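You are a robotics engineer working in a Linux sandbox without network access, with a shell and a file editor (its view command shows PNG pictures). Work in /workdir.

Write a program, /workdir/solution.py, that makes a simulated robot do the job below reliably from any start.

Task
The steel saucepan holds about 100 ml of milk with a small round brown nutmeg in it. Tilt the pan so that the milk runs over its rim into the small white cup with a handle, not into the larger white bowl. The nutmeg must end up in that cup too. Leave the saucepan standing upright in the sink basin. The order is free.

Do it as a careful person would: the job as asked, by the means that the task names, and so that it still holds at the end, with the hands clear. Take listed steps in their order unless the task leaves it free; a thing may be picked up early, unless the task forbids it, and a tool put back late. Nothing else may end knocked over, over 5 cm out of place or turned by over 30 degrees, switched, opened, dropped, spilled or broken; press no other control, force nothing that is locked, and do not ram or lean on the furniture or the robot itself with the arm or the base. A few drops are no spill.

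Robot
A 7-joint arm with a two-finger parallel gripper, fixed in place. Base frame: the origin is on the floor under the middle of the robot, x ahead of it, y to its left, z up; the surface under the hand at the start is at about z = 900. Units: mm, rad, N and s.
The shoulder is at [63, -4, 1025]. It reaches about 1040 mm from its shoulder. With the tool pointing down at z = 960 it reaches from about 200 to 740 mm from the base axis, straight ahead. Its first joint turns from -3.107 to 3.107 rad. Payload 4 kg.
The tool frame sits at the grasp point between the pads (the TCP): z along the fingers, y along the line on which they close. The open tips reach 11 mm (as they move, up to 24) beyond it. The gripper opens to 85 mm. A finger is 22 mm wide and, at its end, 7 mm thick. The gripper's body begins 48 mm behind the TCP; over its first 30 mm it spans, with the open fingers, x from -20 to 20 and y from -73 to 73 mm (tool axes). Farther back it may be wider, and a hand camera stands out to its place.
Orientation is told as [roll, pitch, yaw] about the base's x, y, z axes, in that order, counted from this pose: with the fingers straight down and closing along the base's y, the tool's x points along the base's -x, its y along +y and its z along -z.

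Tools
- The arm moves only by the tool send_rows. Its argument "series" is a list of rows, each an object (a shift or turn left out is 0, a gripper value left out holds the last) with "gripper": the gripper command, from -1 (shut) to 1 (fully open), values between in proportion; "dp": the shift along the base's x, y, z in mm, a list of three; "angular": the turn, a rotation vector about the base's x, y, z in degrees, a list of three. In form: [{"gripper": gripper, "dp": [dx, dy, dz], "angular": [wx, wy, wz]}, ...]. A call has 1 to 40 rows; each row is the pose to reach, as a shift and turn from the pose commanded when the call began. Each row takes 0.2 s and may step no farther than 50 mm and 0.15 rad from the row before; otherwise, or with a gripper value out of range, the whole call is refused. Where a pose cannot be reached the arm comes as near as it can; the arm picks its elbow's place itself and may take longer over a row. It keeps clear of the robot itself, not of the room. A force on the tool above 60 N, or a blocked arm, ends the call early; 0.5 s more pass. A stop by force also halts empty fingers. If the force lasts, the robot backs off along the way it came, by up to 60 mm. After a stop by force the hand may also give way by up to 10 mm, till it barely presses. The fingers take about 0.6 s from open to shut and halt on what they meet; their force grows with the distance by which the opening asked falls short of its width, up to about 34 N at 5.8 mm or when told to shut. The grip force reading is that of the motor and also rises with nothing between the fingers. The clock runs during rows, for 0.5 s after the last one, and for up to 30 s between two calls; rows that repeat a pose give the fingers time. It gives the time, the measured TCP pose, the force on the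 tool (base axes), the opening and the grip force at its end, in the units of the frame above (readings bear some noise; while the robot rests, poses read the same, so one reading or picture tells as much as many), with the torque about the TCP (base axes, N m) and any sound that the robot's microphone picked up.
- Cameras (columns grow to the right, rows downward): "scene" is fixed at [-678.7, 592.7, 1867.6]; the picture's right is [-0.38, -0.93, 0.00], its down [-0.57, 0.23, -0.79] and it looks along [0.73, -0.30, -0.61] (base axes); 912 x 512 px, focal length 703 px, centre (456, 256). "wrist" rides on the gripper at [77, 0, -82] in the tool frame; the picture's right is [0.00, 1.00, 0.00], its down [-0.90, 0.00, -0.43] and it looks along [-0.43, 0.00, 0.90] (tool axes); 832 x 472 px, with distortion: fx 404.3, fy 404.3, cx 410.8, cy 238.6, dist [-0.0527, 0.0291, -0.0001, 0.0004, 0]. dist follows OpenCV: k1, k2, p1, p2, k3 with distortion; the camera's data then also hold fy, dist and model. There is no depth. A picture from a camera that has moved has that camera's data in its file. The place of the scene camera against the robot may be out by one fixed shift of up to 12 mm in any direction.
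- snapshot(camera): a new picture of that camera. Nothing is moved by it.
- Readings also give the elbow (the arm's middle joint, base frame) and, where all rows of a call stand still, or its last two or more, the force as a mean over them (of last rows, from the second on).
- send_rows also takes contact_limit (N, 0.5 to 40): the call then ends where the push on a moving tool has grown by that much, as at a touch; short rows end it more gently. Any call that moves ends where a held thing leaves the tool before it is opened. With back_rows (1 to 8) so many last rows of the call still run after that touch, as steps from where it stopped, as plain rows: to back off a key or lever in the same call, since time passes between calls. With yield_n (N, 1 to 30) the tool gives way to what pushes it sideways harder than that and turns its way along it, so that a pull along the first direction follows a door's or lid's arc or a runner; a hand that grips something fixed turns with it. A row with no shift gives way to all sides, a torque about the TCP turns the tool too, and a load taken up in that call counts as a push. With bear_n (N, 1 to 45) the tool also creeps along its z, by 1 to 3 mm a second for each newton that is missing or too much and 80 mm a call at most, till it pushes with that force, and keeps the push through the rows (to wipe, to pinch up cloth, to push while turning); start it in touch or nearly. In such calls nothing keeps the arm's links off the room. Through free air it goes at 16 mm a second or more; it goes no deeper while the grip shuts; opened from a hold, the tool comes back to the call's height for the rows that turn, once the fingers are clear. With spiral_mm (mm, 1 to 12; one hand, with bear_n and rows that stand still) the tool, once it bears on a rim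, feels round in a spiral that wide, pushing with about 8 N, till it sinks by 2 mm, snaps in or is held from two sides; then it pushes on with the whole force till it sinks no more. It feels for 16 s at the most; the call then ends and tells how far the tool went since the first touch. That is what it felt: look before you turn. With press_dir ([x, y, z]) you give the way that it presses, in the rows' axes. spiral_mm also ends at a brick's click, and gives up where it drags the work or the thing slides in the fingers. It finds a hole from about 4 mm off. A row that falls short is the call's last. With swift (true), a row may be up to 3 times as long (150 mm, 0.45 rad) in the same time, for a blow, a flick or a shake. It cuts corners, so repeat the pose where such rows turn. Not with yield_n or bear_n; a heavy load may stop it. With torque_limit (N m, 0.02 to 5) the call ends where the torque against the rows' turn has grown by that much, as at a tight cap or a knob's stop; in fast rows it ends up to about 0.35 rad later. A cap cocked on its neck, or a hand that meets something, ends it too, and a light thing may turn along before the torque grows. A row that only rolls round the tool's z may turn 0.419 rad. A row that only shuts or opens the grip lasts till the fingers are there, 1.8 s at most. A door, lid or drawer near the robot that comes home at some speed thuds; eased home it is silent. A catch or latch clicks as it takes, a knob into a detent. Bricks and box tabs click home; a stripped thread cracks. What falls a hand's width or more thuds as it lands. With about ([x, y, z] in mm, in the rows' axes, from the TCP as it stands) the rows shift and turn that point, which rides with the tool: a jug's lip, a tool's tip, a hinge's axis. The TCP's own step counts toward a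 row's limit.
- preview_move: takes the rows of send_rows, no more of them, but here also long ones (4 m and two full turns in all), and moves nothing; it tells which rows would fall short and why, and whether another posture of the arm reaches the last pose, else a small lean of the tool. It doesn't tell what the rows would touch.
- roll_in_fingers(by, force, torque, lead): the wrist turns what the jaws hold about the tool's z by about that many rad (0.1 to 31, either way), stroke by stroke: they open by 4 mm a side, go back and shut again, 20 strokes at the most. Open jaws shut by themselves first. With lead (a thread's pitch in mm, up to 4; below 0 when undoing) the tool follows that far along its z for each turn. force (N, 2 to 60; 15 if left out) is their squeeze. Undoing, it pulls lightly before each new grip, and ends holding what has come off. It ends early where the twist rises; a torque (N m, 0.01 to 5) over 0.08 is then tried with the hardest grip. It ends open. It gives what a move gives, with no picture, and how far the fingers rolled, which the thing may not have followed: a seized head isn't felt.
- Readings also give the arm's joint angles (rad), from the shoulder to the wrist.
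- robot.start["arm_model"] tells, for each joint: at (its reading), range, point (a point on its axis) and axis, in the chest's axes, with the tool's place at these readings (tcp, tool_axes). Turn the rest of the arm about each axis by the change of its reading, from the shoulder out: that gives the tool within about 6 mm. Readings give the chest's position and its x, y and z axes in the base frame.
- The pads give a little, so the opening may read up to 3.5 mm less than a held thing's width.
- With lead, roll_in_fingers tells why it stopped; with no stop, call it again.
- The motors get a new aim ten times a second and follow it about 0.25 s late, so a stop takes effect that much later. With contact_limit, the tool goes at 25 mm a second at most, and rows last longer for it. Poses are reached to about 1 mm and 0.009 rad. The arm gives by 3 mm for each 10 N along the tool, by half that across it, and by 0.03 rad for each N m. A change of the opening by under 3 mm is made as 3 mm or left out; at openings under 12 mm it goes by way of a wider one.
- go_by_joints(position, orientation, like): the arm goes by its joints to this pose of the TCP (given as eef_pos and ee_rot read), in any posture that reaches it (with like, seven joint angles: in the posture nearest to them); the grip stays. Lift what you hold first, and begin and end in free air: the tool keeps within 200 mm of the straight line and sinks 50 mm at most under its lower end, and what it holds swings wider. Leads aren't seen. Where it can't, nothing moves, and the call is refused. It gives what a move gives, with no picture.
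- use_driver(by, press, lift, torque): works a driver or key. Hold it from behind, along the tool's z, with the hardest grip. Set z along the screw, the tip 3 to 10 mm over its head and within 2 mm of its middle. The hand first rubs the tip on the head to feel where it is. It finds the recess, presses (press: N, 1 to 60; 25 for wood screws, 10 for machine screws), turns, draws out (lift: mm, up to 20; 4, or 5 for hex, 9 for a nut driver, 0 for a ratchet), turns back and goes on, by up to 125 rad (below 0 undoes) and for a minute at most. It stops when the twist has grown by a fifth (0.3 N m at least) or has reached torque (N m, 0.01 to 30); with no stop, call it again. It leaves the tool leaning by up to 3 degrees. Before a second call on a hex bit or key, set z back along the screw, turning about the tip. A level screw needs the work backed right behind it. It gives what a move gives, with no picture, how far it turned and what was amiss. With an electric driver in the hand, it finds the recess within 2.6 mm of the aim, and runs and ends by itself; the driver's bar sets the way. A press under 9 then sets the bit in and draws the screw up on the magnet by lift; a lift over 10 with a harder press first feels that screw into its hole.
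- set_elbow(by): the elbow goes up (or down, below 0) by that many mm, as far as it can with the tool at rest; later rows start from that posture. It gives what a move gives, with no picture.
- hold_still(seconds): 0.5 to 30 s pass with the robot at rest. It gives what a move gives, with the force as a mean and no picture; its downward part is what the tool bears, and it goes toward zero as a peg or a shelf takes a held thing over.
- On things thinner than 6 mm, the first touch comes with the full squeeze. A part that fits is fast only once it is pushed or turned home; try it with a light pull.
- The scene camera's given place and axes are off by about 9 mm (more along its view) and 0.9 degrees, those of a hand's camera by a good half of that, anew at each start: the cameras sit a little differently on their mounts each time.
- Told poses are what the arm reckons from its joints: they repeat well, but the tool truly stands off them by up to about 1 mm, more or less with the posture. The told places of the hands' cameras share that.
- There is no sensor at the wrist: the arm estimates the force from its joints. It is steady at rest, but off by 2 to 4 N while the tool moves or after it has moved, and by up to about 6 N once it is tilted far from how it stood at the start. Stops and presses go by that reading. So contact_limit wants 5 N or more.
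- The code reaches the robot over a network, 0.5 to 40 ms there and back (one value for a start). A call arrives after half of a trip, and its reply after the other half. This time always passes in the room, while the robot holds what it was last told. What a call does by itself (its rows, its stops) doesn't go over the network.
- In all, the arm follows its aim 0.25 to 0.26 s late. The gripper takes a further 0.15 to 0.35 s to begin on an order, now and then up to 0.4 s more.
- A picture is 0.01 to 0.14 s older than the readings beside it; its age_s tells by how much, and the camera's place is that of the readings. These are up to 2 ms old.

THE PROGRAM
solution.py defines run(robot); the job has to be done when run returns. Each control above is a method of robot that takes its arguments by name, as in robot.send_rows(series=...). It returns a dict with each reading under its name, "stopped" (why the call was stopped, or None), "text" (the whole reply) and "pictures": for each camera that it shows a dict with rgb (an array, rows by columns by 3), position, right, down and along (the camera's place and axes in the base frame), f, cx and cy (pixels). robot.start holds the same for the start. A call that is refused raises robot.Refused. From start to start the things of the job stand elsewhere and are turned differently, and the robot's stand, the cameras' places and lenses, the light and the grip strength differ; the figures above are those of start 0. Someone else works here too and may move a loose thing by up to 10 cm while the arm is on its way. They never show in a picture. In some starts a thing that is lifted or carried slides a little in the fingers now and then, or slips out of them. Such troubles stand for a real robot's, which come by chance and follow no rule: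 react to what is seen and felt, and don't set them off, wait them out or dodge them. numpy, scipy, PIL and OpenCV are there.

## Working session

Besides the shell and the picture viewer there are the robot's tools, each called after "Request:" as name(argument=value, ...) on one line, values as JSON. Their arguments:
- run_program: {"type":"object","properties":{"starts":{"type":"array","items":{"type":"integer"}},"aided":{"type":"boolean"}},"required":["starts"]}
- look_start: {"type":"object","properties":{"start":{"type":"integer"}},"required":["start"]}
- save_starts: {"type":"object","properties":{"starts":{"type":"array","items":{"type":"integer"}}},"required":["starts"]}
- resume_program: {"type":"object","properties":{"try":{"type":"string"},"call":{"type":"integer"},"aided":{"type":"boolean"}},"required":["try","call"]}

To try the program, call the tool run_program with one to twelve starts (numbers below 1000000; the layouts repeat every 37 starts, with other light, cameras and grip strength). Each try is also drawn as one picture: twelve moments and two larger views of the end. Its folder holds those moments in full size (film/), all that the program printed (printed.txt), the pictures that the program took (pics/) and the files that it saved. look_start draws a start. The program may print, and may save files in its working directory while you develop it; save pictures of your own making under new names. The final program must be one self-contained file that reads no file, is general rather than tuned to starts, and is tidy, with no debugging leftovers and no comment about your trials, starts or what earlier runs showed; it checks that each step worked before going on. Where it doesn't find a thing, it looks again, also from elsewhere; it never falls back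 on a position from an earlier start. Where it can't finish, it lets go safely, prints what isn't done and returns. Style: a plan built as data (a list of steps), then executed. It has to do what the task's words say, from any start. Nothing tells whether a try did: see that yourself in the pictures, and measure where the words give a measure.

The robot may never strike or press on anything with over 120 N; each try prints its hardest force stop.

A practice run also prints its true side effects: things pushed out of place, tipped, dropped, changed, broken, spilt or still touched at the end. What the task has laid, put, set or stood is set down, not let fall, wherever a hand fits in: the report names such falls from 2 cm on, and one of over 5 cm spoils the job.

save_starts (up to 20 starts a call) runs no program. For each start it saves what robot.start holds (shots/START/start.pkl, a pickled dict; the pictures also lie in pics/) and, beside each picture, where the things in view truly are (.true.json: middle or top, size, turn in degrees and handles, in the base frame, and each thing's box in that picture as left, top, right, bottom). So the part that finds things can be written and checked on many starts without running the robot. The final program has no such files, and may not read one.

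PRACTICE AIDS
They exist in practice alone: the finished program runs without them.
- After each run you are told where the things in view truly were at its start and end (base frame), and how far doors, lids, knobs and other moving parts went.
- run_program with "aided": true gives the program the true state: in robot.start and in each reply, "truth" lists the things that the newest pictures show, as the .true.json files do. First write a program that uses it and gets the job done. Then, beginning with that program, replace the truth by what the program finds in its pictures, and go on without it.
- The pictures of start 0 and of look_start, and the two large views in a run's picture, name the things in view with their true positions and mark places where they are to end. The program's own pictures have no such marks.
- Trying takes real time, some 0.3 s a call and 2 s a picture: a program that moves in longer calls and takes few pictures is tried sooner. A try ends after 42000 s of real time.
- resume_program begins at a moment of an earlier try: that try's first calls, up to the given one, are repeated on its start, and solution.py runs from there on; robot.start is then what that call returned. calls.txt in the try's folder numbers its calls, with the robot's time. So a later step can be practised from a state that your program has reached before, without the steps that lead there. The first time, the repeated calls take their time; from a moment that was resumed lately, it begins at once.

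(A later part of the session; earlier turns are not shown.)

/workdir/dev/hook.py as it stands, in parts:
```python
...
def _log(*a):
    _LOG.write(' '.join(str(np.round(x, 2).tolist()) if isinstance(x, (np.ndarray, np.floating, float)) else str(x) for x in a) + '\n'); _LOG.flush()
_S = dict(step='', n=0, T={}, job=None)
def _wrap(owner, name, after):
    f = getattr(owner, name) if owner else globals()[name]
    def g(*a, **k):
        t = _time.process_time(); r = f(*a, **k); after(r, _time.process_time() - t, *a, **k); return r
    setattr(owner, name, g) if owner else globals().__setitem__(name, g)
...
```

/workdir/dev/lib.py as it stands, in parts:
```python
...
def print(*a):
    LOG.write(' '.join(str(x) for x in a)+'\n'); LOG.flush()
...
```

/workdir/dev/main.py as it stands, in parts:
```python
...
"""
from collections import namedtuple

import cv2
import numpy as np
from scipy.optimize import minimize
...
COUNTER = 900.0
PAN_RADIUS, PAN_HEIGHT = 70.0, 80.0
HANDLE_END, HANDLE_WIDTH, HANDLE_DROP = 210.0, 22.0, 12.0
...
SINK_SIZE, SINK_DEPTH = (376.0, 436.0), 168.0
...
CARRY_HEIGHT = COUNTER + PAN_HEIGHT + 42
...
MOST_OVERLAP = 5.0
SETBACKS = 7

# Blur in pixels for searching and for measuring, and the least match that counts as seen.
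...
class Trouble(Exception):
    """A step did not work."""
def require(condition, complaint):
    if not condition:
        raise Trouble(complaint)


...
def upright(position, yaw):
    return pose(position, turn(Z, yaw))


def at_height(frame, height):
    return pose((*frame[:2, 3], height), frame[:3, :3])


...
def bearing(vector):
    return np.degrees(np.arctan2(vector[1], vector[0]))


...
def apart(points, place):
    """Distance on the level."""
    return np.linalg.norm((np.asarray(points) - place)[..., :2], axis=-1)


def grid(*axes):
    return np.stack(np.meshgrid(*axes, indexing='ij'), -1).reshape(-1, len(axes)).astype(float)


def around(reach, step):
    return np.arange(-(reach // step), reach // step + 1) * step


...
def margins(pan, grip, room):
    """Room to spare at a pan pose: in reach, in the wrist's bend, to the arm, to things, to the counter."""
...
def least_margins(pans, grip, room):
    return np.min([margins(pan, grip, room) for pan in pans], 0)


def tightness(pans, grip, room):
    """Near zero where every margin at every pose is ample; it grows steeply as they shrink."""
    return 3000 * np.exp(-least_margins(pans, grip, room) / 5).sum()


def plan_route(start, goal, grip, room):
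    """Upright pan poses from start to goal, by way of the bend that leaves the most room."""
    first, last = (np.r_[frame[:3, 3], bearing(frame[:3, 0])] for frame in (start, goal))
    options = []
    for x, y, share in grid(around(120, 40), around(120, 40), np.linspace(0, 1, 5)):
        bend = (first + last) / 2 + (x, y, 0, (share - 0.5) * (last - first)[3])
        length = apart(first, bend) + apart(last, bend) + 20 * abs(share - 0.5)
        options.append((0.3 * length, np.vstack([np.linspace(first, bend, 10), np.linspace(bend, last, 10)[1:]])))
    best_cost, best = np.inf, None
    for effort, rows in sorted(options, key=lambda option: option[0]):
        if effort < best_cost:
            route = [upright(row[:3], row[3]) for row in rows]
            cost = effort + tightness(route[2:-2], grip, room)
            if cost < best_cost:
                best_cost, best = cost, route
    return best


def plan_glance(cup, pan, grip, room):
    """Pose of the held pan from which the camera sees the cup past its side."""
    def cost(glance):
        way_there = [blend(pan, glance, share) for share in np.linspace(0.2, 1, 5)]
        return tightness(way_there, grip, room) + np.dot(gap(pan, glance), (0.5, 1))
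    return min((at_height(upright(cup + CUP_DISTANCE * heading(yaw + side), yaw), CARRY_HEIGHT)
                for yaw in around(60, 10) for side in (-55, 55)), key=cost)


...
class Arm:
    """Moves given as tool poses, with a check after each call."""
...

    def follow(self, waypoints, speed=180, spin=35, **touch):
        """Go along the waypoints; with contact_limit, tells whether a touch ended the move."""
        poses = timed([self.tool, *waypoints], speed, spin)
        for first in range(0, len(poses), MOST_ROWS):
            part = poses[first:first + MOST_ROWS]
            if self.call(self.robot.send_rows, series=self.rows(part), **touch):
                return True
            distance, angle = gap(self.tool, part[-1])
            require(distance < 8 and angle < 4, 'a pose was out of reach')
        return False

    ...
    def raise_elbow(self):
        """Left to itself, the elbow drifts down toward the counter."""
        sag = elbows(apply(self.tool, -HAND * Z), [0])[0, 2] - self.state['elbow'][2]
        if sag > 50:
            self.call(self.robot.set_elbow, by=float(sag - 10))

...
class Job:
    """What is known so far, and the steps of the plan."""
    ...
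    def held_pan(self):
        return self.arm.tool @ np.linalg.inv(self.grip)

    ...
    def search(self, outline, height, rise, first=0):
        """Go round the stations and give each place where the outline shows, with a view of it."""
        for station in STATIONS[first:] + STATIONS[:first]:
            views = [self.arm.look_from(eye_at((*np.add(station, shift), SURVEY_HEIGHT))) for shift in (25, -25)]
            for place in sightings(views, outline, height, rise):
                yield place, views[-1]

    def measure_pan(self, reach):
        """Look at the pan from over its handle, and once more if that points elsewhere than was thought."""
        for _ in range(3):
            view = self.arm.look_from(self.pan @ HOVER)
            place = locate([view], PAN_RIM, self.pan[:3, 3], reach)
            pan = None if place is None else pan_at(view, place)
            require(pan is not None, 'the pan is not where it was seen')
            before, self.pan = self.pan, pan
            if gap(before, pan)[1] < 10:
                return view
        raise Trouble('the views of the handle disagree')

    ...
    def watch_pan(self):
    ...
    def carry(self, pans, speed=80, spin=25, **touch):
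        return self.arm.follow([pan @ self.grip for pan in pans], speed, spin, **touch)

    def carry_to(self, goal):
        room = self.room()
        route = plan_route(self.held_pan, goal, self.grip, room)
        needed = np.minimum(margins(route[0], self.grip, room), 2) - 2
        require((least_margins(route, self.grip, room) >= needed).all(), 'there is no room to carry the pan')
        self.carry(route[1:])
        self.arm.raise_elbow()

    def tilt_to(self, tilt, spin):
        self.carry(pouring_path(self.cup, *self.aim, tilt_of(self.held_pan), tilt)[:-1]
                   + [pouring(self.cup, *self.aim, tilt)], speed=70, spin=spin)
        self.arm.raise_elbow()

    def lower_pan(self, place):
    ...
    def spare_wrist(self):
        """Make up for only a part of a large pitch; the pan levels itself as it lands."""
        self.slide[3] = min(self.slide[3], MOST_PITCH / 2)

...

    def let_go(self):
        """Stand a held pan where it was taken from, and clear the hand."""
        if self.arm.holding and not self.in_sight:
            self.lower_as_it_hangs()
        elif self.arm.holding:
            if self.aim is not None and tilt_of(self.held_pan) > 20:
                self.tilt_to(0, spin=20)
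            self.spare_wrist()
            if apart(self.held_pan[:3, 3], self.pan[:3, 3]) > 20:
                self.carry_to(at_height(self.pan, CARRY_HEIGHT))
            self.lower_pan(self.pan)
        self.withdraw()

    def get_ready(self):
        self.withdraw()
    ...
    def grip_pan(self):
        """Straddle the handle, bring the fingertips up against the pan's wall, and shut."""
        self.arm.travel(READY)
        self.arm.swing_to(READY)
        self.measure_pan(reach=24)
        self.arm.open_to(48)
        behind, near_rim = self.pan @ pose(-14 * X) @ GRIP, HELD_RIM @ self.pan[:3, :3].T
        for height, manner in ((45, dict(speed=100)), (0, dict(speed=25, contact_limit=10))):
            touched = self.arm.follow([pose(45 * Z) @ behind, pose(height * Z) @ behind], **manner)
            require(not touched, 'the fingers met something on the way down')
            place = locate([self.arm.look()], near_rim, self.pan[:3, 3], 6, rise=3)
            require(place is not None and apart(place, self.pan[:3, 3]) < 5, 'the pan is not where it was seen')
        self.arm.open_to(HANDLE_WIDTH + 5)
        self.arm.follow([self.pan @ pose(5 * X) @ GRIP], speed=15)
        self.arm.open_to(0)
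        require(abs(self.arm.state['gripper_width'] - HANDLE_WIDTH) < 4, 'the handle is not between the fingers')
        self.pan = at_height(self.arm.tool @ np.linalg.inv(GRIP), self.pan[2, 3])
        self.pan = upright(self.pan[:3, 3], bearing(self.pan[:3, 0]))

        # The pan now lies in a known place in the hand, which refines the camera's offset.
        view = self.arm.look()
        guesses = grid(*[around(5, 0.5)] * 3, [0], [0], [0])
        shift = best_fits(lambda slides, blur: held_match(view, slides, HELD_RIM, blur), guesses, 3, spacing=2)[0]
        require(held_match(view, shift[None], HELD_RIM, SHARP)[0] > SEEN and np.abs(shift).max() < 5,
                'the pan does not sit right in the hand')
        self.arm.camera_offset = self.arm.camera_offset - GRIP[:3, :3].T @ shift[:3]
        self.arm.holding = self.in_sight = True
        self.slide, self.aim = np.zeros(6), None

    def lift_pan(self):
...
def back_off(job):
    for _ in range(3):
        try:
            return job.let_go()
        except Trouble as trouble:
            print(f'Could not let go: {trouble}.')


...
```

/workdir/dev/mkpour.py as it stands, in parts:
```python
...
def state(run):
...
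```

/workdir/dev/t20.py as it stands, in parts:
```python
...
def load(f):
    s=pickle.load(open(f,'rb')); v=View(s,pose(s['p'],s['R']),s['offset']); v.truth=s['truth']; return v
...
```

Request:
resume_program(try="039_start224", call=107)

```text
start 224: the program ran to its end; ended at 183 s after 0 calls; force stops 0; side effects: saucepan is still touched; picture: runs/040_start224/film.png
truly, at the start (base frame, mm): saucepan middle [350.0, 180.0, 940.0], turned 180.0 degrees; cup middle [316.0, 36.0, 935.0], turned 145.0 degrees; sink bowl inside top [490.0, 540.0, 732.0], turned -90.0 degrees; nutmeg middle [422.0, 180.0, 913.0], turned -90.0 degrees; pink cloth middle [252.0, 579.0, 908.0], its own corners [[222.0, 760.0, 903.0], [225.0, 402.0, 903.0], [225.0, 401.0, 909.0], [224.0, 754.0, 909.0]], 60% lying open; soap dispenser pump middle [590.0, 40.0, 1058.0], slid to -0.0 (shut 0.0, open 13.0)
truly, at the end (base frame, mm): saucepan middle [350.0, 234.0, 961.0], turned 103.0 degrees; cup middle [316.0, 36.0, 935.0], turned 146.0 degrees; sink bowl inside top [490.0, 540.0, 732.0], turned -90.0 degrees; sponge middle [650.0, 250.0, 916.0]; lid middle [650.0, 140.0, 984.0], turned -90.0 degrees; honey jar middle [650.0, 140.0, 944.0], turned -90.0 degrees; soap dispenser pump middle [590.0, 40.0, 1058.0], slid to -0.0 (shut 0.0, open 13.0); soap dispenser middle [590.0, 30.0, 968.0], turned -90.0 degrees; pink cloth middle [252.0, 579.0, 908.0], its own corners [[222.0, 760.0, 903.0], [225.0, 402.0, 903.0], [225.0, 401.0, 909.0], [224.0, 754.0, 909.0]], 60% lying open; tap lever middle [725.0, 481.0, 974.0], turned to 0.0 degrees (shut 0.0, open 40.0)
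truly, parts that move: soap dispenser pump slides from 0 (shut) to 13 (open) mm: -0 at the start, -0 to -0 on the way, -0 at the end; cutlery drawer slides from 0 (shut) to 343 (open) mm: 0 at the start, 0 to 0 on the way, 0 at the end; tap spout turns from 0 (shut) to 60 (open) degrees: 0 at the start, 0 to 0 on the way, 0 at the end; tap lever turns from 0 (shut) to 40 (open) degrees: 0 at the start, 0 to 0 on the way, 0 at the end; hob power key slides from 0 (shut) to 2 (open) mm: -0 at the start, -0 to -0 on the way, -0 at the end; hob minus key slides from 0 (shut) to 2 (open) mm: -0 at the start, -0 to -0 on the way, -0 at the end; hob plus key slides from 0 (shut) to 2 (open) mm: -0 at the start, -0 to -0 on the way, -0 at the end; second drawer slides from 0 (shut) to 343 (open) mm: 0 at the start, 0 to 0 on the way, 0 at the end
{'time': 183.2, 'eef_pos': [346.1, 255.9, 990.3], 'ee_rot': [-0.002, 0.084, 1.793], 'joint angles': [-1.763, -0.374, -2.255, 1.717, -0.22, 1.213, -1.792], 'elbow': [74.9, 157.8, 1414.8], 'ft_force': [1.4, -1.6, -2.3], 'gripper_width': 21.6, 'stopped': None}
taken
{'at': [1.04318, 0.07505, 0.07976, 1.27601, -0.00611, 1.79018, 2.17363], 'range': [[-3.05433, 3.05433], [-2.19911, 2.19911], [-3.05433, 3.05433], [0.03491, 2.53073], [-3.05433, 3.05433], [-2.04204, 2.04204], [-3.05433, 3.05433]], 'point': [[60.0, 0.0, -128.4], [64.6, -2.7, 0.0], [78.1, 7.7, 209.8], [80.8, 24.9, 419.5], [191.4, 195.8, 465.0], [250.1, 280.9, 488.1], [250.0, 281.1, 320.7]], 'axis': [[0.0, 0.0, 1.0], [-0.8641, 0.5034, 0.0], [-0.0377, -0.0647, -0.9972], [-0.8213, 0.5705, -0.006], [-0.5557, -0.8022, -0.2183], [-0.822, 0.5694, -0.0001], [-0.0005, -0.0005, 1.0]], 'slides': [False, False, False, False, False, False, False], 'tcp': [250.1, 281.1, 178.6], 'tool_axes': [[-1.0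, 0.003, -0.0005], [0.003, 1.0, 0.0005], [0.0005, 0.0005, -1.0]]}
```

Request:
resume_program(try="039_start224", call=110)

```text
start 224: the program ran to its end; ended at 189 s after 0 calls; force stops 0; side effects: saucepan is still touched; picture: runs/041_start224/film.png
truly, at the start (base frame, mm): saucepan middle [350.0, 180.0, 940.0], turned 180.0 degrees; cup middle [316.0, 36.0, 935.0], turned 145.0 degrees; sink bowl inside top [490.0, 540.0, 732.0], turned -90.0 degrees; nutmeg middle [422.0, 180.0, 913.0], turned -90.0 degrees; pink cloth middle [252.0, 579.0, 908.0], its own corners [[222.0, 760.0, 903.0], [225.0, 402.0, 903.0], [225.0, 401.0, 909.0], [224.0, 754.0, 909.0]], 60% lying open; soap dispenser pump middle [590.0, 40.0, 1058.0], slid to -0.0 (shut 0.0, open 13.0)
truly, at the end (base frame, mm): saucepan middle [345.0, 232.0, 964.0], turned 151.0 degrees; cup middle [316.0, 36.0, 935.0], turned 146.0 degrees; sink bowl inside top [490.0, 540.0, 732.0], turned -90.0 degrees; sponge middle [650.0, 250.0, 916.0]; pink cloth middle [252.0, 579.0, 908.0], its own corners [[222.0, 760.0, 903.0], [225.0, 402.0, 903.0], [225.0, 401.0, 909.0], [224.0, 754.0, 909.0]], 60% lying open; lid middle [650.0, 140.0, 984.0], turned -90.0 degrees; soap dispenser pump middle [590.0, 40.0, 1058.0], slid to -0.0 (shut 0.0, open 13.0); soap dispenser middle [590.0, 30.0, 968.0], turned -90.0 degrees; honey jar middle [650.0, 140.0, 944.0], turned -90.0 degrees
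truly, parts that move: soap dispenser pump slides from 0 (shut) to 13 (open) mm: -0 at the start, -0 to -0 on the way, -0 at the end; tap lever turns from 0 (shut) to 40 (open) degrees: 0 at the start, 0 to 0 on the way, 0 at the end
{'time': 189.1, 'eef_pos': [319.5, 246.2, 986.2], 'ee_rot': [0.011, 0.346, 2.634], 'joint angles': [-1.545, -0.237, -2.405, 1.915, 0.218, 1.005, -1.501], 'elbow': [41.1, 101.8, 1432.9], 'ft_force': [0.8, -1.0, -4.7], 'gripper_width': 21.6, 'stopped': None}
time: 189.1
eef_pos: [319.5, 246.2, 986.2]
ee_rot: [0.011, 0.346, 2.634]
ft_force: [0.8, -1.0, -4.7]
wrist_torque: [0.07, 0.43, 0.05]
gripper_width: 21.6
grasp_force: 28.1
joint angles: [-1.545, -0.237, -2.405, 1.915, 0.218, 1.005, -1.501]
elbow: [41.1, 101.8, 1432.9]
out of reach, approached as far as the arm can: row 1 (row 1: the arm would meet the robot's body; short by 4.0 mm and 0.035 rad)
joints allow a turn about the tool's z of: [0.0, 0.0]
chest position: [0.0, 0.0, 1024.7]
chest axes: [[1.0, 0.0, -0.0001], [0.0, 1.0, 0.0], [0.0001, 0.0, 1.0]]
{'at': [1.04318, 0.07505, 0.07976, 1.27601, -0.00611, 1.79018, 2.17363], 'range': [[-3.05433, 3.05433], [-2.19911, 2.19911], [-3.05433, 3.05433], [0.03491, 2.53073], [-3.05433, 3.05433], [-2.04204, 2.04204], [-3.05433, 3.05433]], 'point': [[60.0, 0.0, -128.4], [64.6, -2.7, 0.0], [78.1, 7.7, 209.8], [80.8, 24.9, 419.5], [191.4, 195.8, 465.0], [250.1, 280.9, 488.1], [250.0, 281.1, 320.7]], 'axis': [[0.0, 0.0, 1.0], [-0.8641, 0.5034, 0.0], [-0.0377, -0.0647, -0.9972], [-0.8213, 0.5705, -0.006], [-0.5557, -0.8022, -0.2183], [-0.822, 0.5694, -0.0001], [-0.0005, -0.0005, 1.0]], 'slides': [False, False, False, False, False, False, False], 'tcp': [250.1, 281.1, 178.6], 'tool_axes': [[-1.0, 0.003, -0.0005], [0.003, 1.0, 0.0005], [0.0005, 0.0005, -1.0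]]}
```

```bash
cd /workdir
cat > solution.py <<'EOF'
import numpy as np
def run(robot):
    s = robot.start
    def pv(name, rows):
        try:
            r = robot.preview_move(series=rows)
            print(name, '->', r['text'][:500].replace('\n', ' | '))
        except robot.Refused as e:
            print(name, 'refused', e)
    pv('yaw+20', [{'angular': [0, 0, 20]}])
    pv('yaw-20', [{'angular': [0, 0, -20]}])
    pv('x-30', [{'dp': [-30, 0, 0]}])
    pv('x+30', [{'dp': [30, 0, 0]}])
    pv('y-30', [{'dp': [0, -30, 0]}])
    pv('y+30', [{'dp': [0, 30, 0]}])
    pv('z-30', [{'dp': [0, 0, -30]}])
    pv('z+30', [{'dp': [0, 0, 30]}])
    for by in (-30, 30):
        r = robot.set_elbow(by=by)
        print('elbow', by, r['text'][:600].replace('\n', ' | '))
        pv('x-30', [{'dp': [-30, 0, 0]}])
        pv('yaw+20', [{'angular': [0, 0, 20]}])
EOF
```

```text
(no output)
```

Request:
resume_program(try="039_start224", call=110)

```text
start 224: the program ran to its end; ended at 191 s after 14 calls; force stops 0; side effects: saucepan is still touched; picture: runs/042_start224/film.png
truly, at the start (base frame, mm): saucepan middle [350.0, 180.0, 940.0], turned 180.0 degrees; cup middle [316.0, 36.0, 935.0], turned 145.0 degrees; sink bowl inside top [490.0, 540.0, 732.0], turned -90.0 degrees; nutmeg middle [422.0, 180.0, 913.0], turned -90.0 degrees; pink cloth middle [252.0, 579.0, 908.0], its own corners [[222.0, 760.0, 903.0], [225.0, 402.0, 903.0], [225.0, 401.0, 909.0], [224.0, 754.0, 909.0]], 60% lying open; soap dispenser pump middle [590.0, 40.0, 1058.0], slid to -0.0 (shut 0.0, open 13.0)
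truly, at the end (base frame, mm): saucepan middle [345.0, 232.0, 964.0], turned 151.0 degrees; cup middle [316.0, 36.0, 935.0], turned 146.0 degrees; sink bowl inside top [490.0, 540.0, 732.0], turned -90.0 degrees; sponge middle [650.0, 250.0, 916.0]; pink cloth middle [252.0, 579.0, 908.0], its own corners [[222.0, 760.0, 903.0], [225.0, 402.0, 903.0], [225.0, 401.0, 909.0], [224.0, 754.0, 909.0]], 60% lying open; lid middle [650.0, 140.0, 984.0], turned -90.0 degrees; soap dispenser pump middle [590.0, 40.0, 1058.0], slid to -0.0 (shut 0.0, open 13.0); soap dispenser middle [590.0, 30.0, 968.0], turned -90.0 degrees; honey jar middle [650.0, 140.0, 944.0], turned -90.0 degrees
truly, parts that move: soap dispenser pump slides from 0 (shut) to 13 (open) mm: -0 at the start, -0 to -0 on the way, -0 at the end; tap lever turns from 0 (shut) to 40 (open) degrees: 0 at the start, 0 to 0 on the way, 0 at the end
yaw+20 -> would fall short: row 1 (row 1: the arm would meet the robot's body; short by 0.0 mm and 0.349 rad; another posture of the arm reaches the last pose)
yaw-20 -> every row is in reach
x-30 -> would fall short: row 1 (row 1: the arm would meet the robot's body; short by 30.0 mm and 0.0 rad; another posture of the arm reaches the last pose)
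x+30 -> every row is in reach
y-30 -> would fall short: row 1 (row 1: the arm would meet the robot's body; short by 30.0 mm and 0.0 rad; another posture of the arm reaches the last pose)
y+30 -> every row is in reach
z-30 -> every row is in reach
z+30 -> would fall short: row 1 (row 1: the arm would meet the robot's body; short by 30.0 mm and 0.0 rad; another posture of the arm reaches the last pose)
elbow -30 time: 190.2 | eef_pos: [319.5, 246.2, 986.2] | ee_rot: [0.011, 0.346, 2.634] | ft_force: [0.7, -1.0, -4.8] | wrist_torque: [0.06, 0.4, 0.05] | gripper_width: 21.6 | grasp_force: 28.0 | joint angles: [-1.545, -0.237, -2.405, 1.915, 0.218, 1.005, -1.501] | elbow: [41.1, 101.8, 1432.9] | out of reach, approached as far as the arm can: row 1 | chest position: [0.0, 0.0, 1024.7] | chest axes: [[1.0, 0.0, -0.0001], [0.0, 1.0, 0.0], [0.0001, 0.0, 1.0]]
x-30 -> would fall short: row 1 (row 1: the arm would meet the robot's body; short by 30.0 mm and 0.0 rad; another posture of the arm reaches the last pose)
yaw+20 -> would fall short: row 1 (row 1: the arm would meet the robot's body; short by 0.0 mm and 0.349 rad; another posture of the arm reaches the last pose)
elbow 30 time: 191.1 | eef_pos: [319.5, 246.2, 986.2] | ee_rot: [0.011, 0.346, 2.634] | ft_force: [0.9, -1.1, -4.8] | wrist_torque: [0.07, 0.43, 0.04] | gripper_width: 21.6 | grasp_force: 27.6 | joint angles: [-1.545, -0.237, -2.405, 1.915, 0.218, 1.005, -1.501] | elbow: [41.1, 101.8, 1432.9] | out of reach, approached as far as the arm can: row 1 | chest position: [0.0, 0.0, 1024.7] | chest axes: [[1.0, 0.0, -0.0001], [0.0, 1.0, 0.0], [0.0001, 0.0, 1.0]]
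x-30 -> would fall short: row 1 (row 1: the arm would meet the robot's body; short by 30.0 mm and 0.0 rad; another posture of the arm reaches the last pose)
yaw+20 -> would fall short: row 1 (row 1: the arm would meet the robot's body; short by 0.0 mm and 0.349 rad; another posture of the arm reaches the last pose)
```

View /workdir/runs/041_start224/film.png

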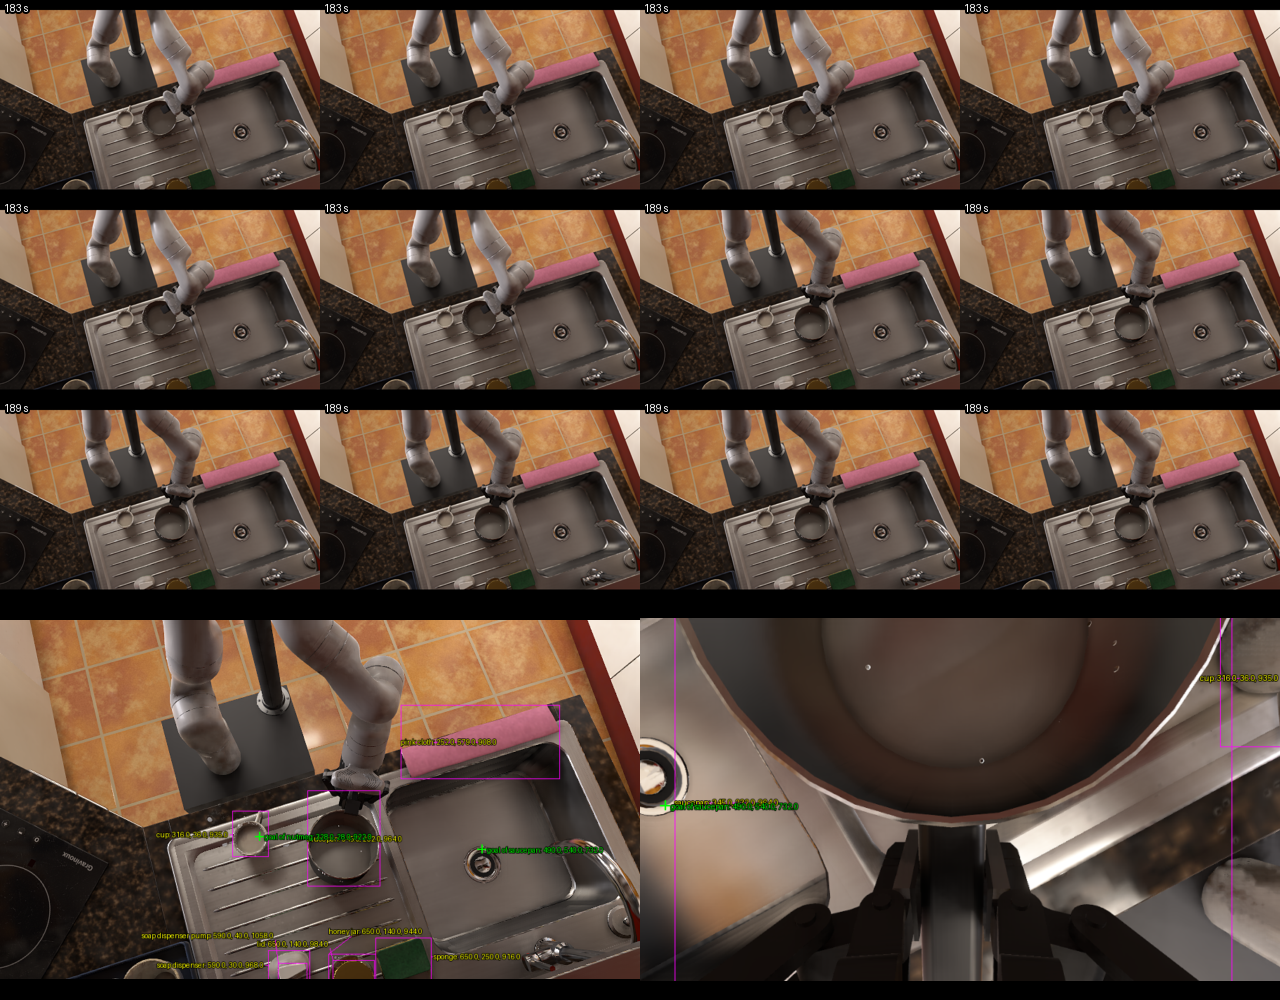

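```bash
cd /workdir && cat > solution.py <<'EOF'
import numpy as np
def run(robot):
    s = robot.start
    def pv(name, rows):
        try:
            r = robot.preview_move(series=rows)
            print(name, '->', r['text'][:300].replace('\n', ' | '))
        except robot.Refused as e:
            print(name, 'refused', e)
    way = [{'dp': [-26*k/10*1.6, -76*k/10, 0], 'angular': [0, 0, 77*k/10]} for k in range(1, 11)]
    print(s['elbow'], s['joint angles'])
    pv('way', way)
    for by in (5, 5, 5, 30):
        r = robot.set_elbow(by=by)
        print('elbow', by, r['elbow'], r['joint angles'], r['stopped'], [l for l in r['text'].split('\n') if 'reach' in l])
        pv('way', way)
EOF
```

```text
(no output)
```

Request:
resume_program(try="039_start224", call=107)

```text
start 224: the program ran to its end; ended at 187 s after 9 calls; force stops 0; side effects: saucepan is still touched; picture: runs/043_start224/film.png
truly, at the start (base frame, mm): saucepan middle [350.0, 180.0, 940.0], turned 180.0 degrees; cup middle [316.0, 36.0, 935.0], turned 145.0 degrees; sink bowl inside top [490.0, 540.0, 732.0], turned -90.0 degrees; nutmeg middle [422.0, 180.0, 913.0], turned -90.0 degrees; pink cloth middle [252.0, 579.0, 908.0], its own corners [[222.0, 760.0, 903.0], [225.0, 402.0, 903.0], [225.0, 401.0, 909.0], [224.0, 754.0, 909.0]], 60% lying open; soap dispenser pump middle [590.0, 40.0, 1058.0], slid to -0.0 (shut 0.0, open 13.0)
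truly, at the end (base frame, mm): saucepan middle [350.0, 234.0, 961.0], turned 103.0 degrees; cup middle [316.0, 36.0, 935.0], turned 146.0 degrees; sink bowl inside top [490.0, 540.0, 732.0], turned -90.0 degrees; sponge middle [650.0, 250.0, 916.0]; lid middle [650.0, 140.0, 984.0], turned -90.0 degrees; honey jar middle [650.0, 140.0, 944.0], turned -90.0 degrees; soap dispenser pump middle [590.0, 40.0, 1058.0], slid to -0.0 (shut 0.0, open 13.0); soap dispenser middle [590.0, 30.0, 968.0], turned -90.0 degrees; pink cloth middle [252.0, 579.0, 908.0], its own corners [[222.0, 760.0, 903.0], [225.0, 402.0, 903.0], [225.0, 401.0, 909.0], [224.0, 754.0, 909.0]], 60% lying open; tap lever middle [725.0, 481.0, 974.0], turned to 0.0 degrees (shut 0.0, open 40.0)
truly, parts that move: soap dispenser pump slides from 0 (shut) to 13 (open) mm: -0 at the start, -0 to -0 on the way, -0 at the end; tap lever turns from 0 (shut) to 40 (open) degrees: 0 at the start, 0 to 0 on the way, 0 at the end
[75.1, 157.8, 1414.9] [-1.763, -0.374, -2.255, 1.717, -0.22, 1.213, -1.792]
way -> every row is in reach
elbow 5 [75.1, 157.8, 1414.9] [-1.763, -0.374, -2.253, 1.717, -0.22, 1.213, -1.792] None []
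way -> every row is in reach
elbow 5 [75.1, 157.8, 1414.9] [-1.763, -0.374, -2.253, 1.717, -0.22, 1.213, -1.792] None []
way -> every row is in reach
elbow 5 [75.1, 157.8, 1414.9] [-1.763, -0.374, -2.253, 1.717, -0.22, 1.213, -1.792] None []
way -> every row is in reach
elbow 30 [90.0, 135.1, 1422.2] [-1.909, -0.323, -2.473, 1.723, -0.129, 1.192, -1.887] None ['out of reach, approached as far as the arm can: row 1']
way -> every row is in reach
```

View /workdir/start0/pics/000_scene.png

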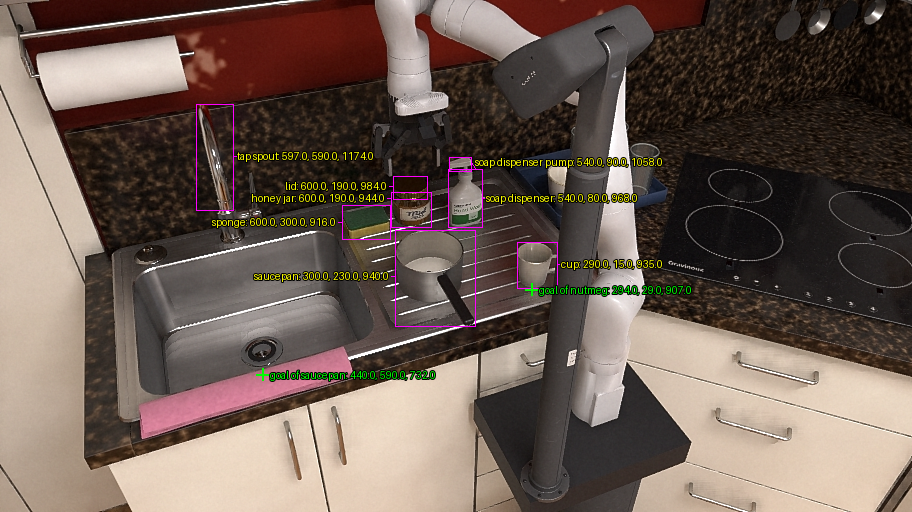

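```bash
cd /workdir/dev && python3 - <<'EOF'
s = open('main.py').read()
def sub(a, b):
    global s
    assert s.count(a) == 1, (s.count(a), a)
    s = s.replace(a, b)

sub("from collections import namedtuple\n", "from collections import namedtuple\nfrom heapq import heappop, heappush\nfrom itertools import islice\n")

a = s.index("def plan_route(")
b = s.index("def plan_glance(")
s = s[:a] + '''def plan_routes(start, goal, grip, room):
    """Lists of upright pan poses from start to goal by way of one bend, the short and roomy ones first."""
    first, last = (np.r_[frame[:3, 3], bearing(frame[:3, 0])] for frame in (start, goal))
    queue = []
    for index, (x, y, share) in enumerate(grid(around(120, 40), around(120, 40), np.linspace(0, 1, 5))):
        bend = (first + last) / 2 + (x, y, 0, (share - 0.5) * (last - first)[3])
        length = apart(first, bend) + apart(last, bend) + 20 * abs(share - 0.5)
        rows = np.vstack([np.linspace(first, bend, 10), np.linspace(bend, last, 10)[1:]])
        heappush(queue, (0.3 * length, index, False, rows))
    while queue:
        cost, index, rated, rows = heappop(queue)
        route = [upright(row[:3], row[3]) for row in rows]
        if rated:
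            yield route
        else:
            heappush(queue, (cost + tightness(route[2:-2], grip, room), index, True, rows))


def plan_stand(pan, sink, grip, room):
    """The nearest free place on the counter for the held pan, without turning it."""
    shifts = grid(around(360, 20), around(360, 20), [0])
    for shift in shifts[np.argsort(apart(shifts, 0))]:
        place = at_height(upright(pan[:3, 3] + shift, bearing(pan[:3, 0])), COUNTER + PAN_HEIGHT)
        ahead, aside, _ = place[:3, 3] - sink
        beside_sink = ahead > -SINK_SIZE[0] / 2 and abs(aside) > SINK_SIZE[1] / 2 + PAN_RADIUS
        if beside_sink and margins(place, grip, room).min() > 10:
            return place
    raise Trouble('there is no free place for the pan')


''' + s[b:]

sub('''    def follow(self, waypoints''', '''    def reaches(self, poses):
        return 'fall short' not in self.robot.preview_move(series=self.rows(poses))['text']

    def follow(self, waypoints''')

a = s.index("    def carry_to(")
b = s.index("    def tilt_to(")
s = s[:a] + '''    def carry_to(self, goal):
        """Carry the pan by the first route that has room and that the arm can follow from its posture."""
        room = self.room()
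        for route in islice(plan_routes(self.held_pan, goal, self.grip, room), MOST_ROUTES):
            needed = np.minimum(margins(route[0], self.grip, room), 2) - 2
            roomy = (least_margins(route, self.grip, room) >= needed).all()
            if roomy and self.arm.reaches([pan @ self.grip for pan in route[1:]]):
                self.carry(route[1:])
                self.arm.raise_elbow()
                return
        raise Trouble('there is no way to carry the pan')

''' + s[b:]
sub("SETBACKS = 7\n", "MOST_ROUTES = 30\nSETBACKS = 7\n")

sub('''    def let_go(self):
        """Stand a held pan where it was taken from, and clear the hand."""''',
'''    def let_go(self, anywhere):
        """Stand a held pan where it was taken from, or at the nearest free place, and clear the hand."""''')
sub('''            self.spare_wrist()
            if apart(self.held_pan[:3, 3], self.pan[:3, 3]) > 20:
''', '''            self.spare_wrist()
            if self.held_pan[2, 3] < COUNTER + PAN_HEIGHT - 20:
                self.carry([at_height(self.held_pan, CARRY_HEIGHT)])
            if anywhere:
                self.pan = plan_stand(self.held_pan, self.sink, self.grip, self.room())
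            if apart(self.held_pan[:3, 3], self.pan[:3, 3]) > 20:
''')
sub('''    for _ in range(3):
        try:
            return job.let_go()
''', '''    for anywhere in (False, True, True):
        try:
            return job.let_go(anywhere)
''')

sub('''        require(abs(self.arm.state['gripper_width'] - HANDLE_WIDTH) < 4, 'the handle is not between the fingers')
''', '''        width = self.arm.state['gripper_width']
        self.arm.holding, self.in_sight, self.aim = width > HANDLE_WIDTH / 2, False, None
        require(abs(width - HANDLE_WIDTH) < 4, 'the handle is not between the fingers')
''')
sub('''        self.arm.holding = self.in_sight = True
        self.slide, self.aim = np.zeros(6), None
''', '''        self.slide, self.in_sight = np.zeros(6), True
''')
open('main.py', 'w').write(s)
EOF
diff main_v5.py main.py | head -150; cat hook.py; cat mkpour.py
```

```text
10a11,12
> from heapq import heappop, heappush
> from itertools import islice
46a49
> MOST_ROUTES = 30
465,466c468,469
< def plan_route(start, goal, grip, room):
<     """Upright pan poses from start to goal, by way of the bend that leaves the most room."""
---
> def plan_routes(start, goal, grip, room):
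>     """Lists of upright pan poses from start to goal by way of one bend, the short and roomy ones first."""
468,469c471,472
<     options = []
<     for x, y, share in grid(around(120, 40), around(120, 40), np.linspace(0, 1, 5)):
---
>     queue = []
>     for index, (x, y, share) in enumerate(grid(around(120, 40), around(120, 40), np.linspace(0, 1, 5))):
472,480c475,495
<         options.append((0.3 * length, np.vstack([np.linspace(first, bend, 10), np.linspace(bend, last, 10)[1:]])))
<     best_cost, best = np.inf, None
<     for effort, rows in sorted(options, key=lambda option: option[0]):
<         if effort < best_cost:
<             route = [upright(row[:3], row[3]) for row in rows]
<             cost = effort + tightness(route[2:-2], grip, room)
<             if cost < best_cost:
<                 best_cost, best = cost, route
<     return best
---
>         rows = np.vstack([np.linspace(first, bend, 10), np.linspace(bend, last, 10)[1:]])
>         heappush(queue, (0.3 * length, index, False, rows))
>     while queue:
>         cost, index, rated, rows = heappop(queue)
>         route = [upright(row[:3], row[3]) for row in rows]
>         if rated:
>             yield route
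>         else:
>             heappush(queue, (cost + tightness(route[2:-2], grip, room), index, True, rows))
> 
> 
> def plan_stand(pan, sink, grip, room):
>     """The nearest free place on the counter for the held pan, without turning it."""
>     shifts = grid(around(360, 20), around(360, 20), [0])
>     for shift in shifts[np.argsort(apart(shifts, 0))]:
>         place = at_height(upright(pan[:3, 3] + shift, bearing(pan[:3, 0])), COUNTER + PAN_HEIGHT)
>         ahead, aside, _ = place[:3, 3] - sink
>         beside_sink = ahead > -SINK_SIZE[0] / 2 and abs(aside) > SINK_SIZE[1] / 2 + PAN_RADIUS
>         if beside_sink and margins(place, grip, room).min() > 10:
>             return place
>     raise Trouble('there is no free place for the pan')
531a547,549
>     def reaches(self, poses):
>         return 'fall short' not in self.robot.preview_move(series=self.rows(poses))['text']
> 
657a676
>         """Carry the pan by the first route that has room and that the arm can follow from its posture."""
659,663c678,685
<         route = plan_route(self.held_pan, goal, self.grip, room)
<         needed = np.minimum(margins(route[0], self.grip, room), 2) - 2
<         require((least_margins(route, self.grip, room) >= needed).all(), 'there is no room to carry the pan')
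<         self.carry(route[1:])
<         self.arm.raise_elbow()
---
>         for route in islice(plan_routes(self.held_pan, goal, self.grip, room), MOST_ROUTES):
>             needed = np.minimum(margins(route[0], self.grip, room), 2) - 2
>             roomy = (least_margins(route, self.grip, room) >= needed).all()
>             if roomy and self.arm.reaches([pan @ self.grip for pan in route[1:]]):
>                 self.carry(route[1:])
>                 self.arm.raise_elbow()
>                 return
>         raise Trouble('there is no way to carry the pan')
702,703c724,725
<     def let_go(self):
<         """Stand a held pan where it was taken from, and clear the hand."""
---
>     def let_go(self, anywhere):
>         """Stand a held pan where it was taken from, or at the nearest free place, and clear the hand."""
709a732,735
>             if self.held_pan[2, 3] < COUNTER + PAN_HEIGHT - 20:
>                 self.carry([at_height(self.held_pan, CARRY_HEIGHT)])
>             if anywhere:
>                 self.pan = plan_stand(self.held_pan, self.sink, self.grip, self.room())
794c820,822
<         require(abs(self.arm.state['gripper_width'] - HANDLE_WIDTH) < 4, 'the handle is not between the fingers')
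---
>         width = self.arm.state['gripper_width']
>         self.arm.holding, self.in_sight, self.aim = width > HANDLE_WIDTH / 2, False, None
>         require(abs(width - HANDLE_WIDTH) < 4, 'the handle is not between the fingers')
805,806c833
<         self.arm.holding = self.in_sight = True
<         self.slide, self.aim = np.zeros(6), None
---
>         self.slide, self.in_sight = np.zeros(6), True
919c946
<     for _ in range(3):
---
>     for anywhere in (False, True, True):
921c948
<             return job.let_go()
---
>             return job.let_go(anywhere)


# ===== practice logging, not part of the final program =====
import pickle, time as _time
_LOG = open('log.txt', 'w')
def _log(*a):
    _LOG.write(' '.join(str(np.round(x, 2).tolist()) if isinstance(x, (np.ndarray, np.floating, float)) else str(x) for x in a) + '\n'); _LOG.flush()
_S = dict(step='', n=0, T={}, job=None)
def _wrap(owner, name, after):
    f = getattr(owner, name) if owner else globals()[name]
    def g(*a, **k):
        t = _time.process_time(); r = f(*a, **k); after(r, _time.process_time() - t, *a, **k); return r
    setattr(owner, name, g) if owner else globals().__setitem__(name, g)
_call = Arm.call
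def _c(self, control, **k):
    try: return _call(self, control, **k)
    finally:
        r = self.state
        _log('  st', r['time'], 'rows%d' % len(k['series']) if 'series' in k else list(k.items())[0], r['eef_pos'], r['ee_rot'], 'F', r['ft_force'], 'w', r['gripper_width'], 'q', r['joint angles'], 'el', r['elbow'], r['stopped'] or '')
        if 'by' in k: _log('ELBOW', k['by'], r['text'][:160].replace('\n', ' '))
Arm.call = _c
def _look(self):
    shot = self.robot.snapshot(camera='wrist'); tr = shot.get('truth') or []
    pickle.dump(dict(shot['pictures']['wrist'], p=self.tool[:3, 3], R=self.tool[:3, :3], truth=tr, tag=_S['step'], offset=self.camera_offset, width=self.state['gripper_width']), open('snap%02d_%s.pkl' % (_S['n'], _S['step']), 'wb'))
    _log(' look', _S['n'], shot.get('time')); _S['n'] += 1
    for t in tr:
        o = _S['T'].get(t['name'])
        if o and t['name'] not in ('nutmeg', 'glass') and not (t['name'] == 'saucepan' and self.state['gripper_width'] < 30) and 'centre' in t and np.linalg.norm(np.subtract(o['centre'], t['centre'])) > 4:
            _log('MOVED', _S['step'], self.state['time'], t['name'], o['centre'], o.get('yaw'), t['centre'], t.get('yaw'))
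        _S['T'][t['name']] = t
    return View(shot['pictures']['wrist'], self.tool, self.camera_offset)
Arm.look = _look
def _oname(o): return 'pan' if o is PAN_RIM else 'cup' if o is CUP_RIM else 'sink' if o is BASIN else 'near'
_locate = locate
def locate(views, outline, guess, reach, rise=0):
    global SEEN
    keep, SEEN = SEEN, -1
    p = _locate(views, outline, guess, reach, rise); SEEN = keep
    if p is None: _log('LOC', _S['step'], _oname(outline), 'height off'); return None
    s = np.array([v.match(p + outline, SHARP) for v in views])
    _log('LOC', _S['step'], _oname(outline), p.round(1), s, 'ok' if s.min() > SEEN else 'NO')
    return p if s.min() > SEEN else None
_wrap(None, 'pan_at', lambda r, t, v, p: _log('HANDLE', None if r is None else bearing(r[:3, 0])))
_wrap(None, 'is_white', lambda r, t, v, c: _log('WHITE', r, np.median(v.colours(c + ring(CUP_RADIUS - 1.5)), 0), np.median(v.rgb)))
_wrap(None, 'measure_slide', lambda r, t, v, b: _log('SLIDE', _S['step'], None if r is None else r.round(1), None if r is None else held_match(v, r[None], HELD_RIM, SHARP)[0]))
_wrap(None, 'plan_route', lambda r, t, a, b, g, room: _log('ROUTE', 'via', r[9][:3, 3].round(), round(bearing(r[9][:3, 0])), 'to', b[:3, 3].round(), round(bearing(b[:3, 0])), np.min([margins(p, g, room) for p in r], 0).round(), t))
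_wrap(None, 'plan_pours', lambda r, t, cup, pan, g, room: _log('POUR', r[0].round(), np.min([margins(p, g, room) for p in pouring_path(cup, *r[0], 0, FULL_TILT, 5)], 0).round(), t))
def _step(s):
    def act(job):
        _S['step'] = s.action.__name__; _S['job'] = job; t = _time.process_time()
        try: s.action(job)
        except Trouble as e:
            _log('TROUBLE', _S['step'], e); _S['step'] = 'let_go'; raise
        T = _S['T']; cup = T.get('cup')
        err = None if cup is None or job.cup is None else (job.cup - np.array(cup['centre']) + 15.5 * heading(cup['yaw']))[:2].round(1)
        _log('STEP', _S['step'], job.arm.state['time'], 'cpu', _time.process_time() - t, 'offset', job.arm.camera_offset.round(1), 'cuperr', err)
        if _S['step'] == 'map_clutter': np.save('clutter.npy', job.clutter)
    return s._replace(action=act)
PLAN = [_step(s) for s in PLAN]
# practice harness: resume after aim_pan, pour with a variant, put the pan back, look at the drops
import re,ast,sys,glob,numpy as np
def state(run):
    L=open(f'../runs/{run}/log.txt').read().split('\n')
    end=max(i for i,l in enumerate(L) if l.startswith('STEP aim_pan'))
    L=L[:end+1]
    last=lambda p:[l for l in L if l.startswith(p)][-1]
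    lst=lambda l,k=0: ast.literal_eval(re.findall(r'\[[^\]]*\]',l)[k])
    cup=(np.array(lst(last('LOC find_cup')))+lst(last('LOC check_cup')))/2
    t=float(last('STEP aim_pan').split()[2])
    call=[l.split()[0] for l in open(f'../runs/{run}/calls.txt') if l.split()[1:2]==[f'{t}']][-1]
    print(run,'call',call)
    return dict(p=lst(last('  st')),cup=cup.round(1).tolist(),aim=lst(last('POUR')),slide=lst(last('SLIDE')),offset=lst(last('STEP aim_pan')),pan=lst(last('LOC grip_pan pan')))
S=[state(f'035_start{s}') for s in (212,213,216)]
src=open('main.py').read()+f'''
STATES={S!r}
def run(robot):
    job = Job(robot); arm = job.arm
    s = min(STATES, key=lambda s: np.linalg.norm(np.subtract(s['p'], robot.start['eef_pos'])))
    arm.opening, arm.holding, arm.camera_offset = -1.0, True, np.array(s['offset'])
    job.cup, job.aim, job.slide = np.array(s['cup']), s['aim'], np.array(s['slide'])
    job.clutter = np.array([[0., 0, 905]]); job.sink = np.array([500., 550, 900]); job.pan = upright(s['pan'], 0); job.in_sight = True
    variant(job)
    job.let_go()
    arm.look_from(eye_at(job.cup + (0, 40, 260)))
'''+open(sys.argv[1]).read()
open('../solution.py','w').write(src)
```

```bash
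cd /workdir/dev
python3 - <<'EOF'
import glob,re
for d in sorted(glob.glob('../runs/*/clutter.npy')):
    s=int(re.search(r'start(\d+)',d).group(1))
    if s%37==2: print(d)
s=open('hook.py').read()
a=s.index("_wrap(None, 'plan_route'"); b=s.index("_wrap(None, 'plan_pours'")
s=s[:a]+'''_reaches = Arm.reaches
def _r(self, poses):
    text = self.robot.preview_move(series=self.rows(poses))['text']
    _log('REACH', _S['step'], 'via', poses[8][:3, 3].round(), 'to', poses[-1][:3, 3].round(), text[:200].replace('\\n', ' '))
    if 'fall short' in text: print('preview', _S['step'], text[:140])
    return 'fall short' not in text
Arm.reaches = _r
'''+s[b:]
open('hook.py','w').write(s)
EOF
```

```text
../runs/012_start2/clutter.npy
../runs/016_start2/clutter.npy
```

```bash
cd /workdir/dev && cat > mk224.py <<'EOF'
# practice harness: resume 039_start224 at call 107 (pan slid far after the pour) and go on with the plan
import numpy as np, sys
c=np.load('../runs/016_start2/clutter.npy')
c=c[np.unique(np.round(c/8),axis=0,return_index=True)[1]].round().astype(int)
src=open('main.py').read()+open('hook.py').read()+f'''
_CL={c.tolist()!r}
_init=Job.__init__
def _i(job, robot):
    _init(job, robot); arm=job.arm
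    arm.opening, arm.holding = -1.0, True
    job.cup, job.sink, job.pan = np.array([328.7,27.1,971]), np.array([490.,540,900]), upright((420,180,980),0)
    job.clutter=np.array(_CL,float); job.calibrated=job.drained=job.poured=True
    job.slide=np.array([12.,0,-3,14,0,0]); job.watch_pan(); print('slide', job.slide.round(1))
    {sys.argv[1] if len(sys.argv)>1 else ''}
    back_off(job)
Job.__init__=_i
'''
open('../solution.py','w').write(src)
EOF
python3 mk224.py && wc ../solution.py
```

```text
 1047  8786 66583 ../solution.py
```

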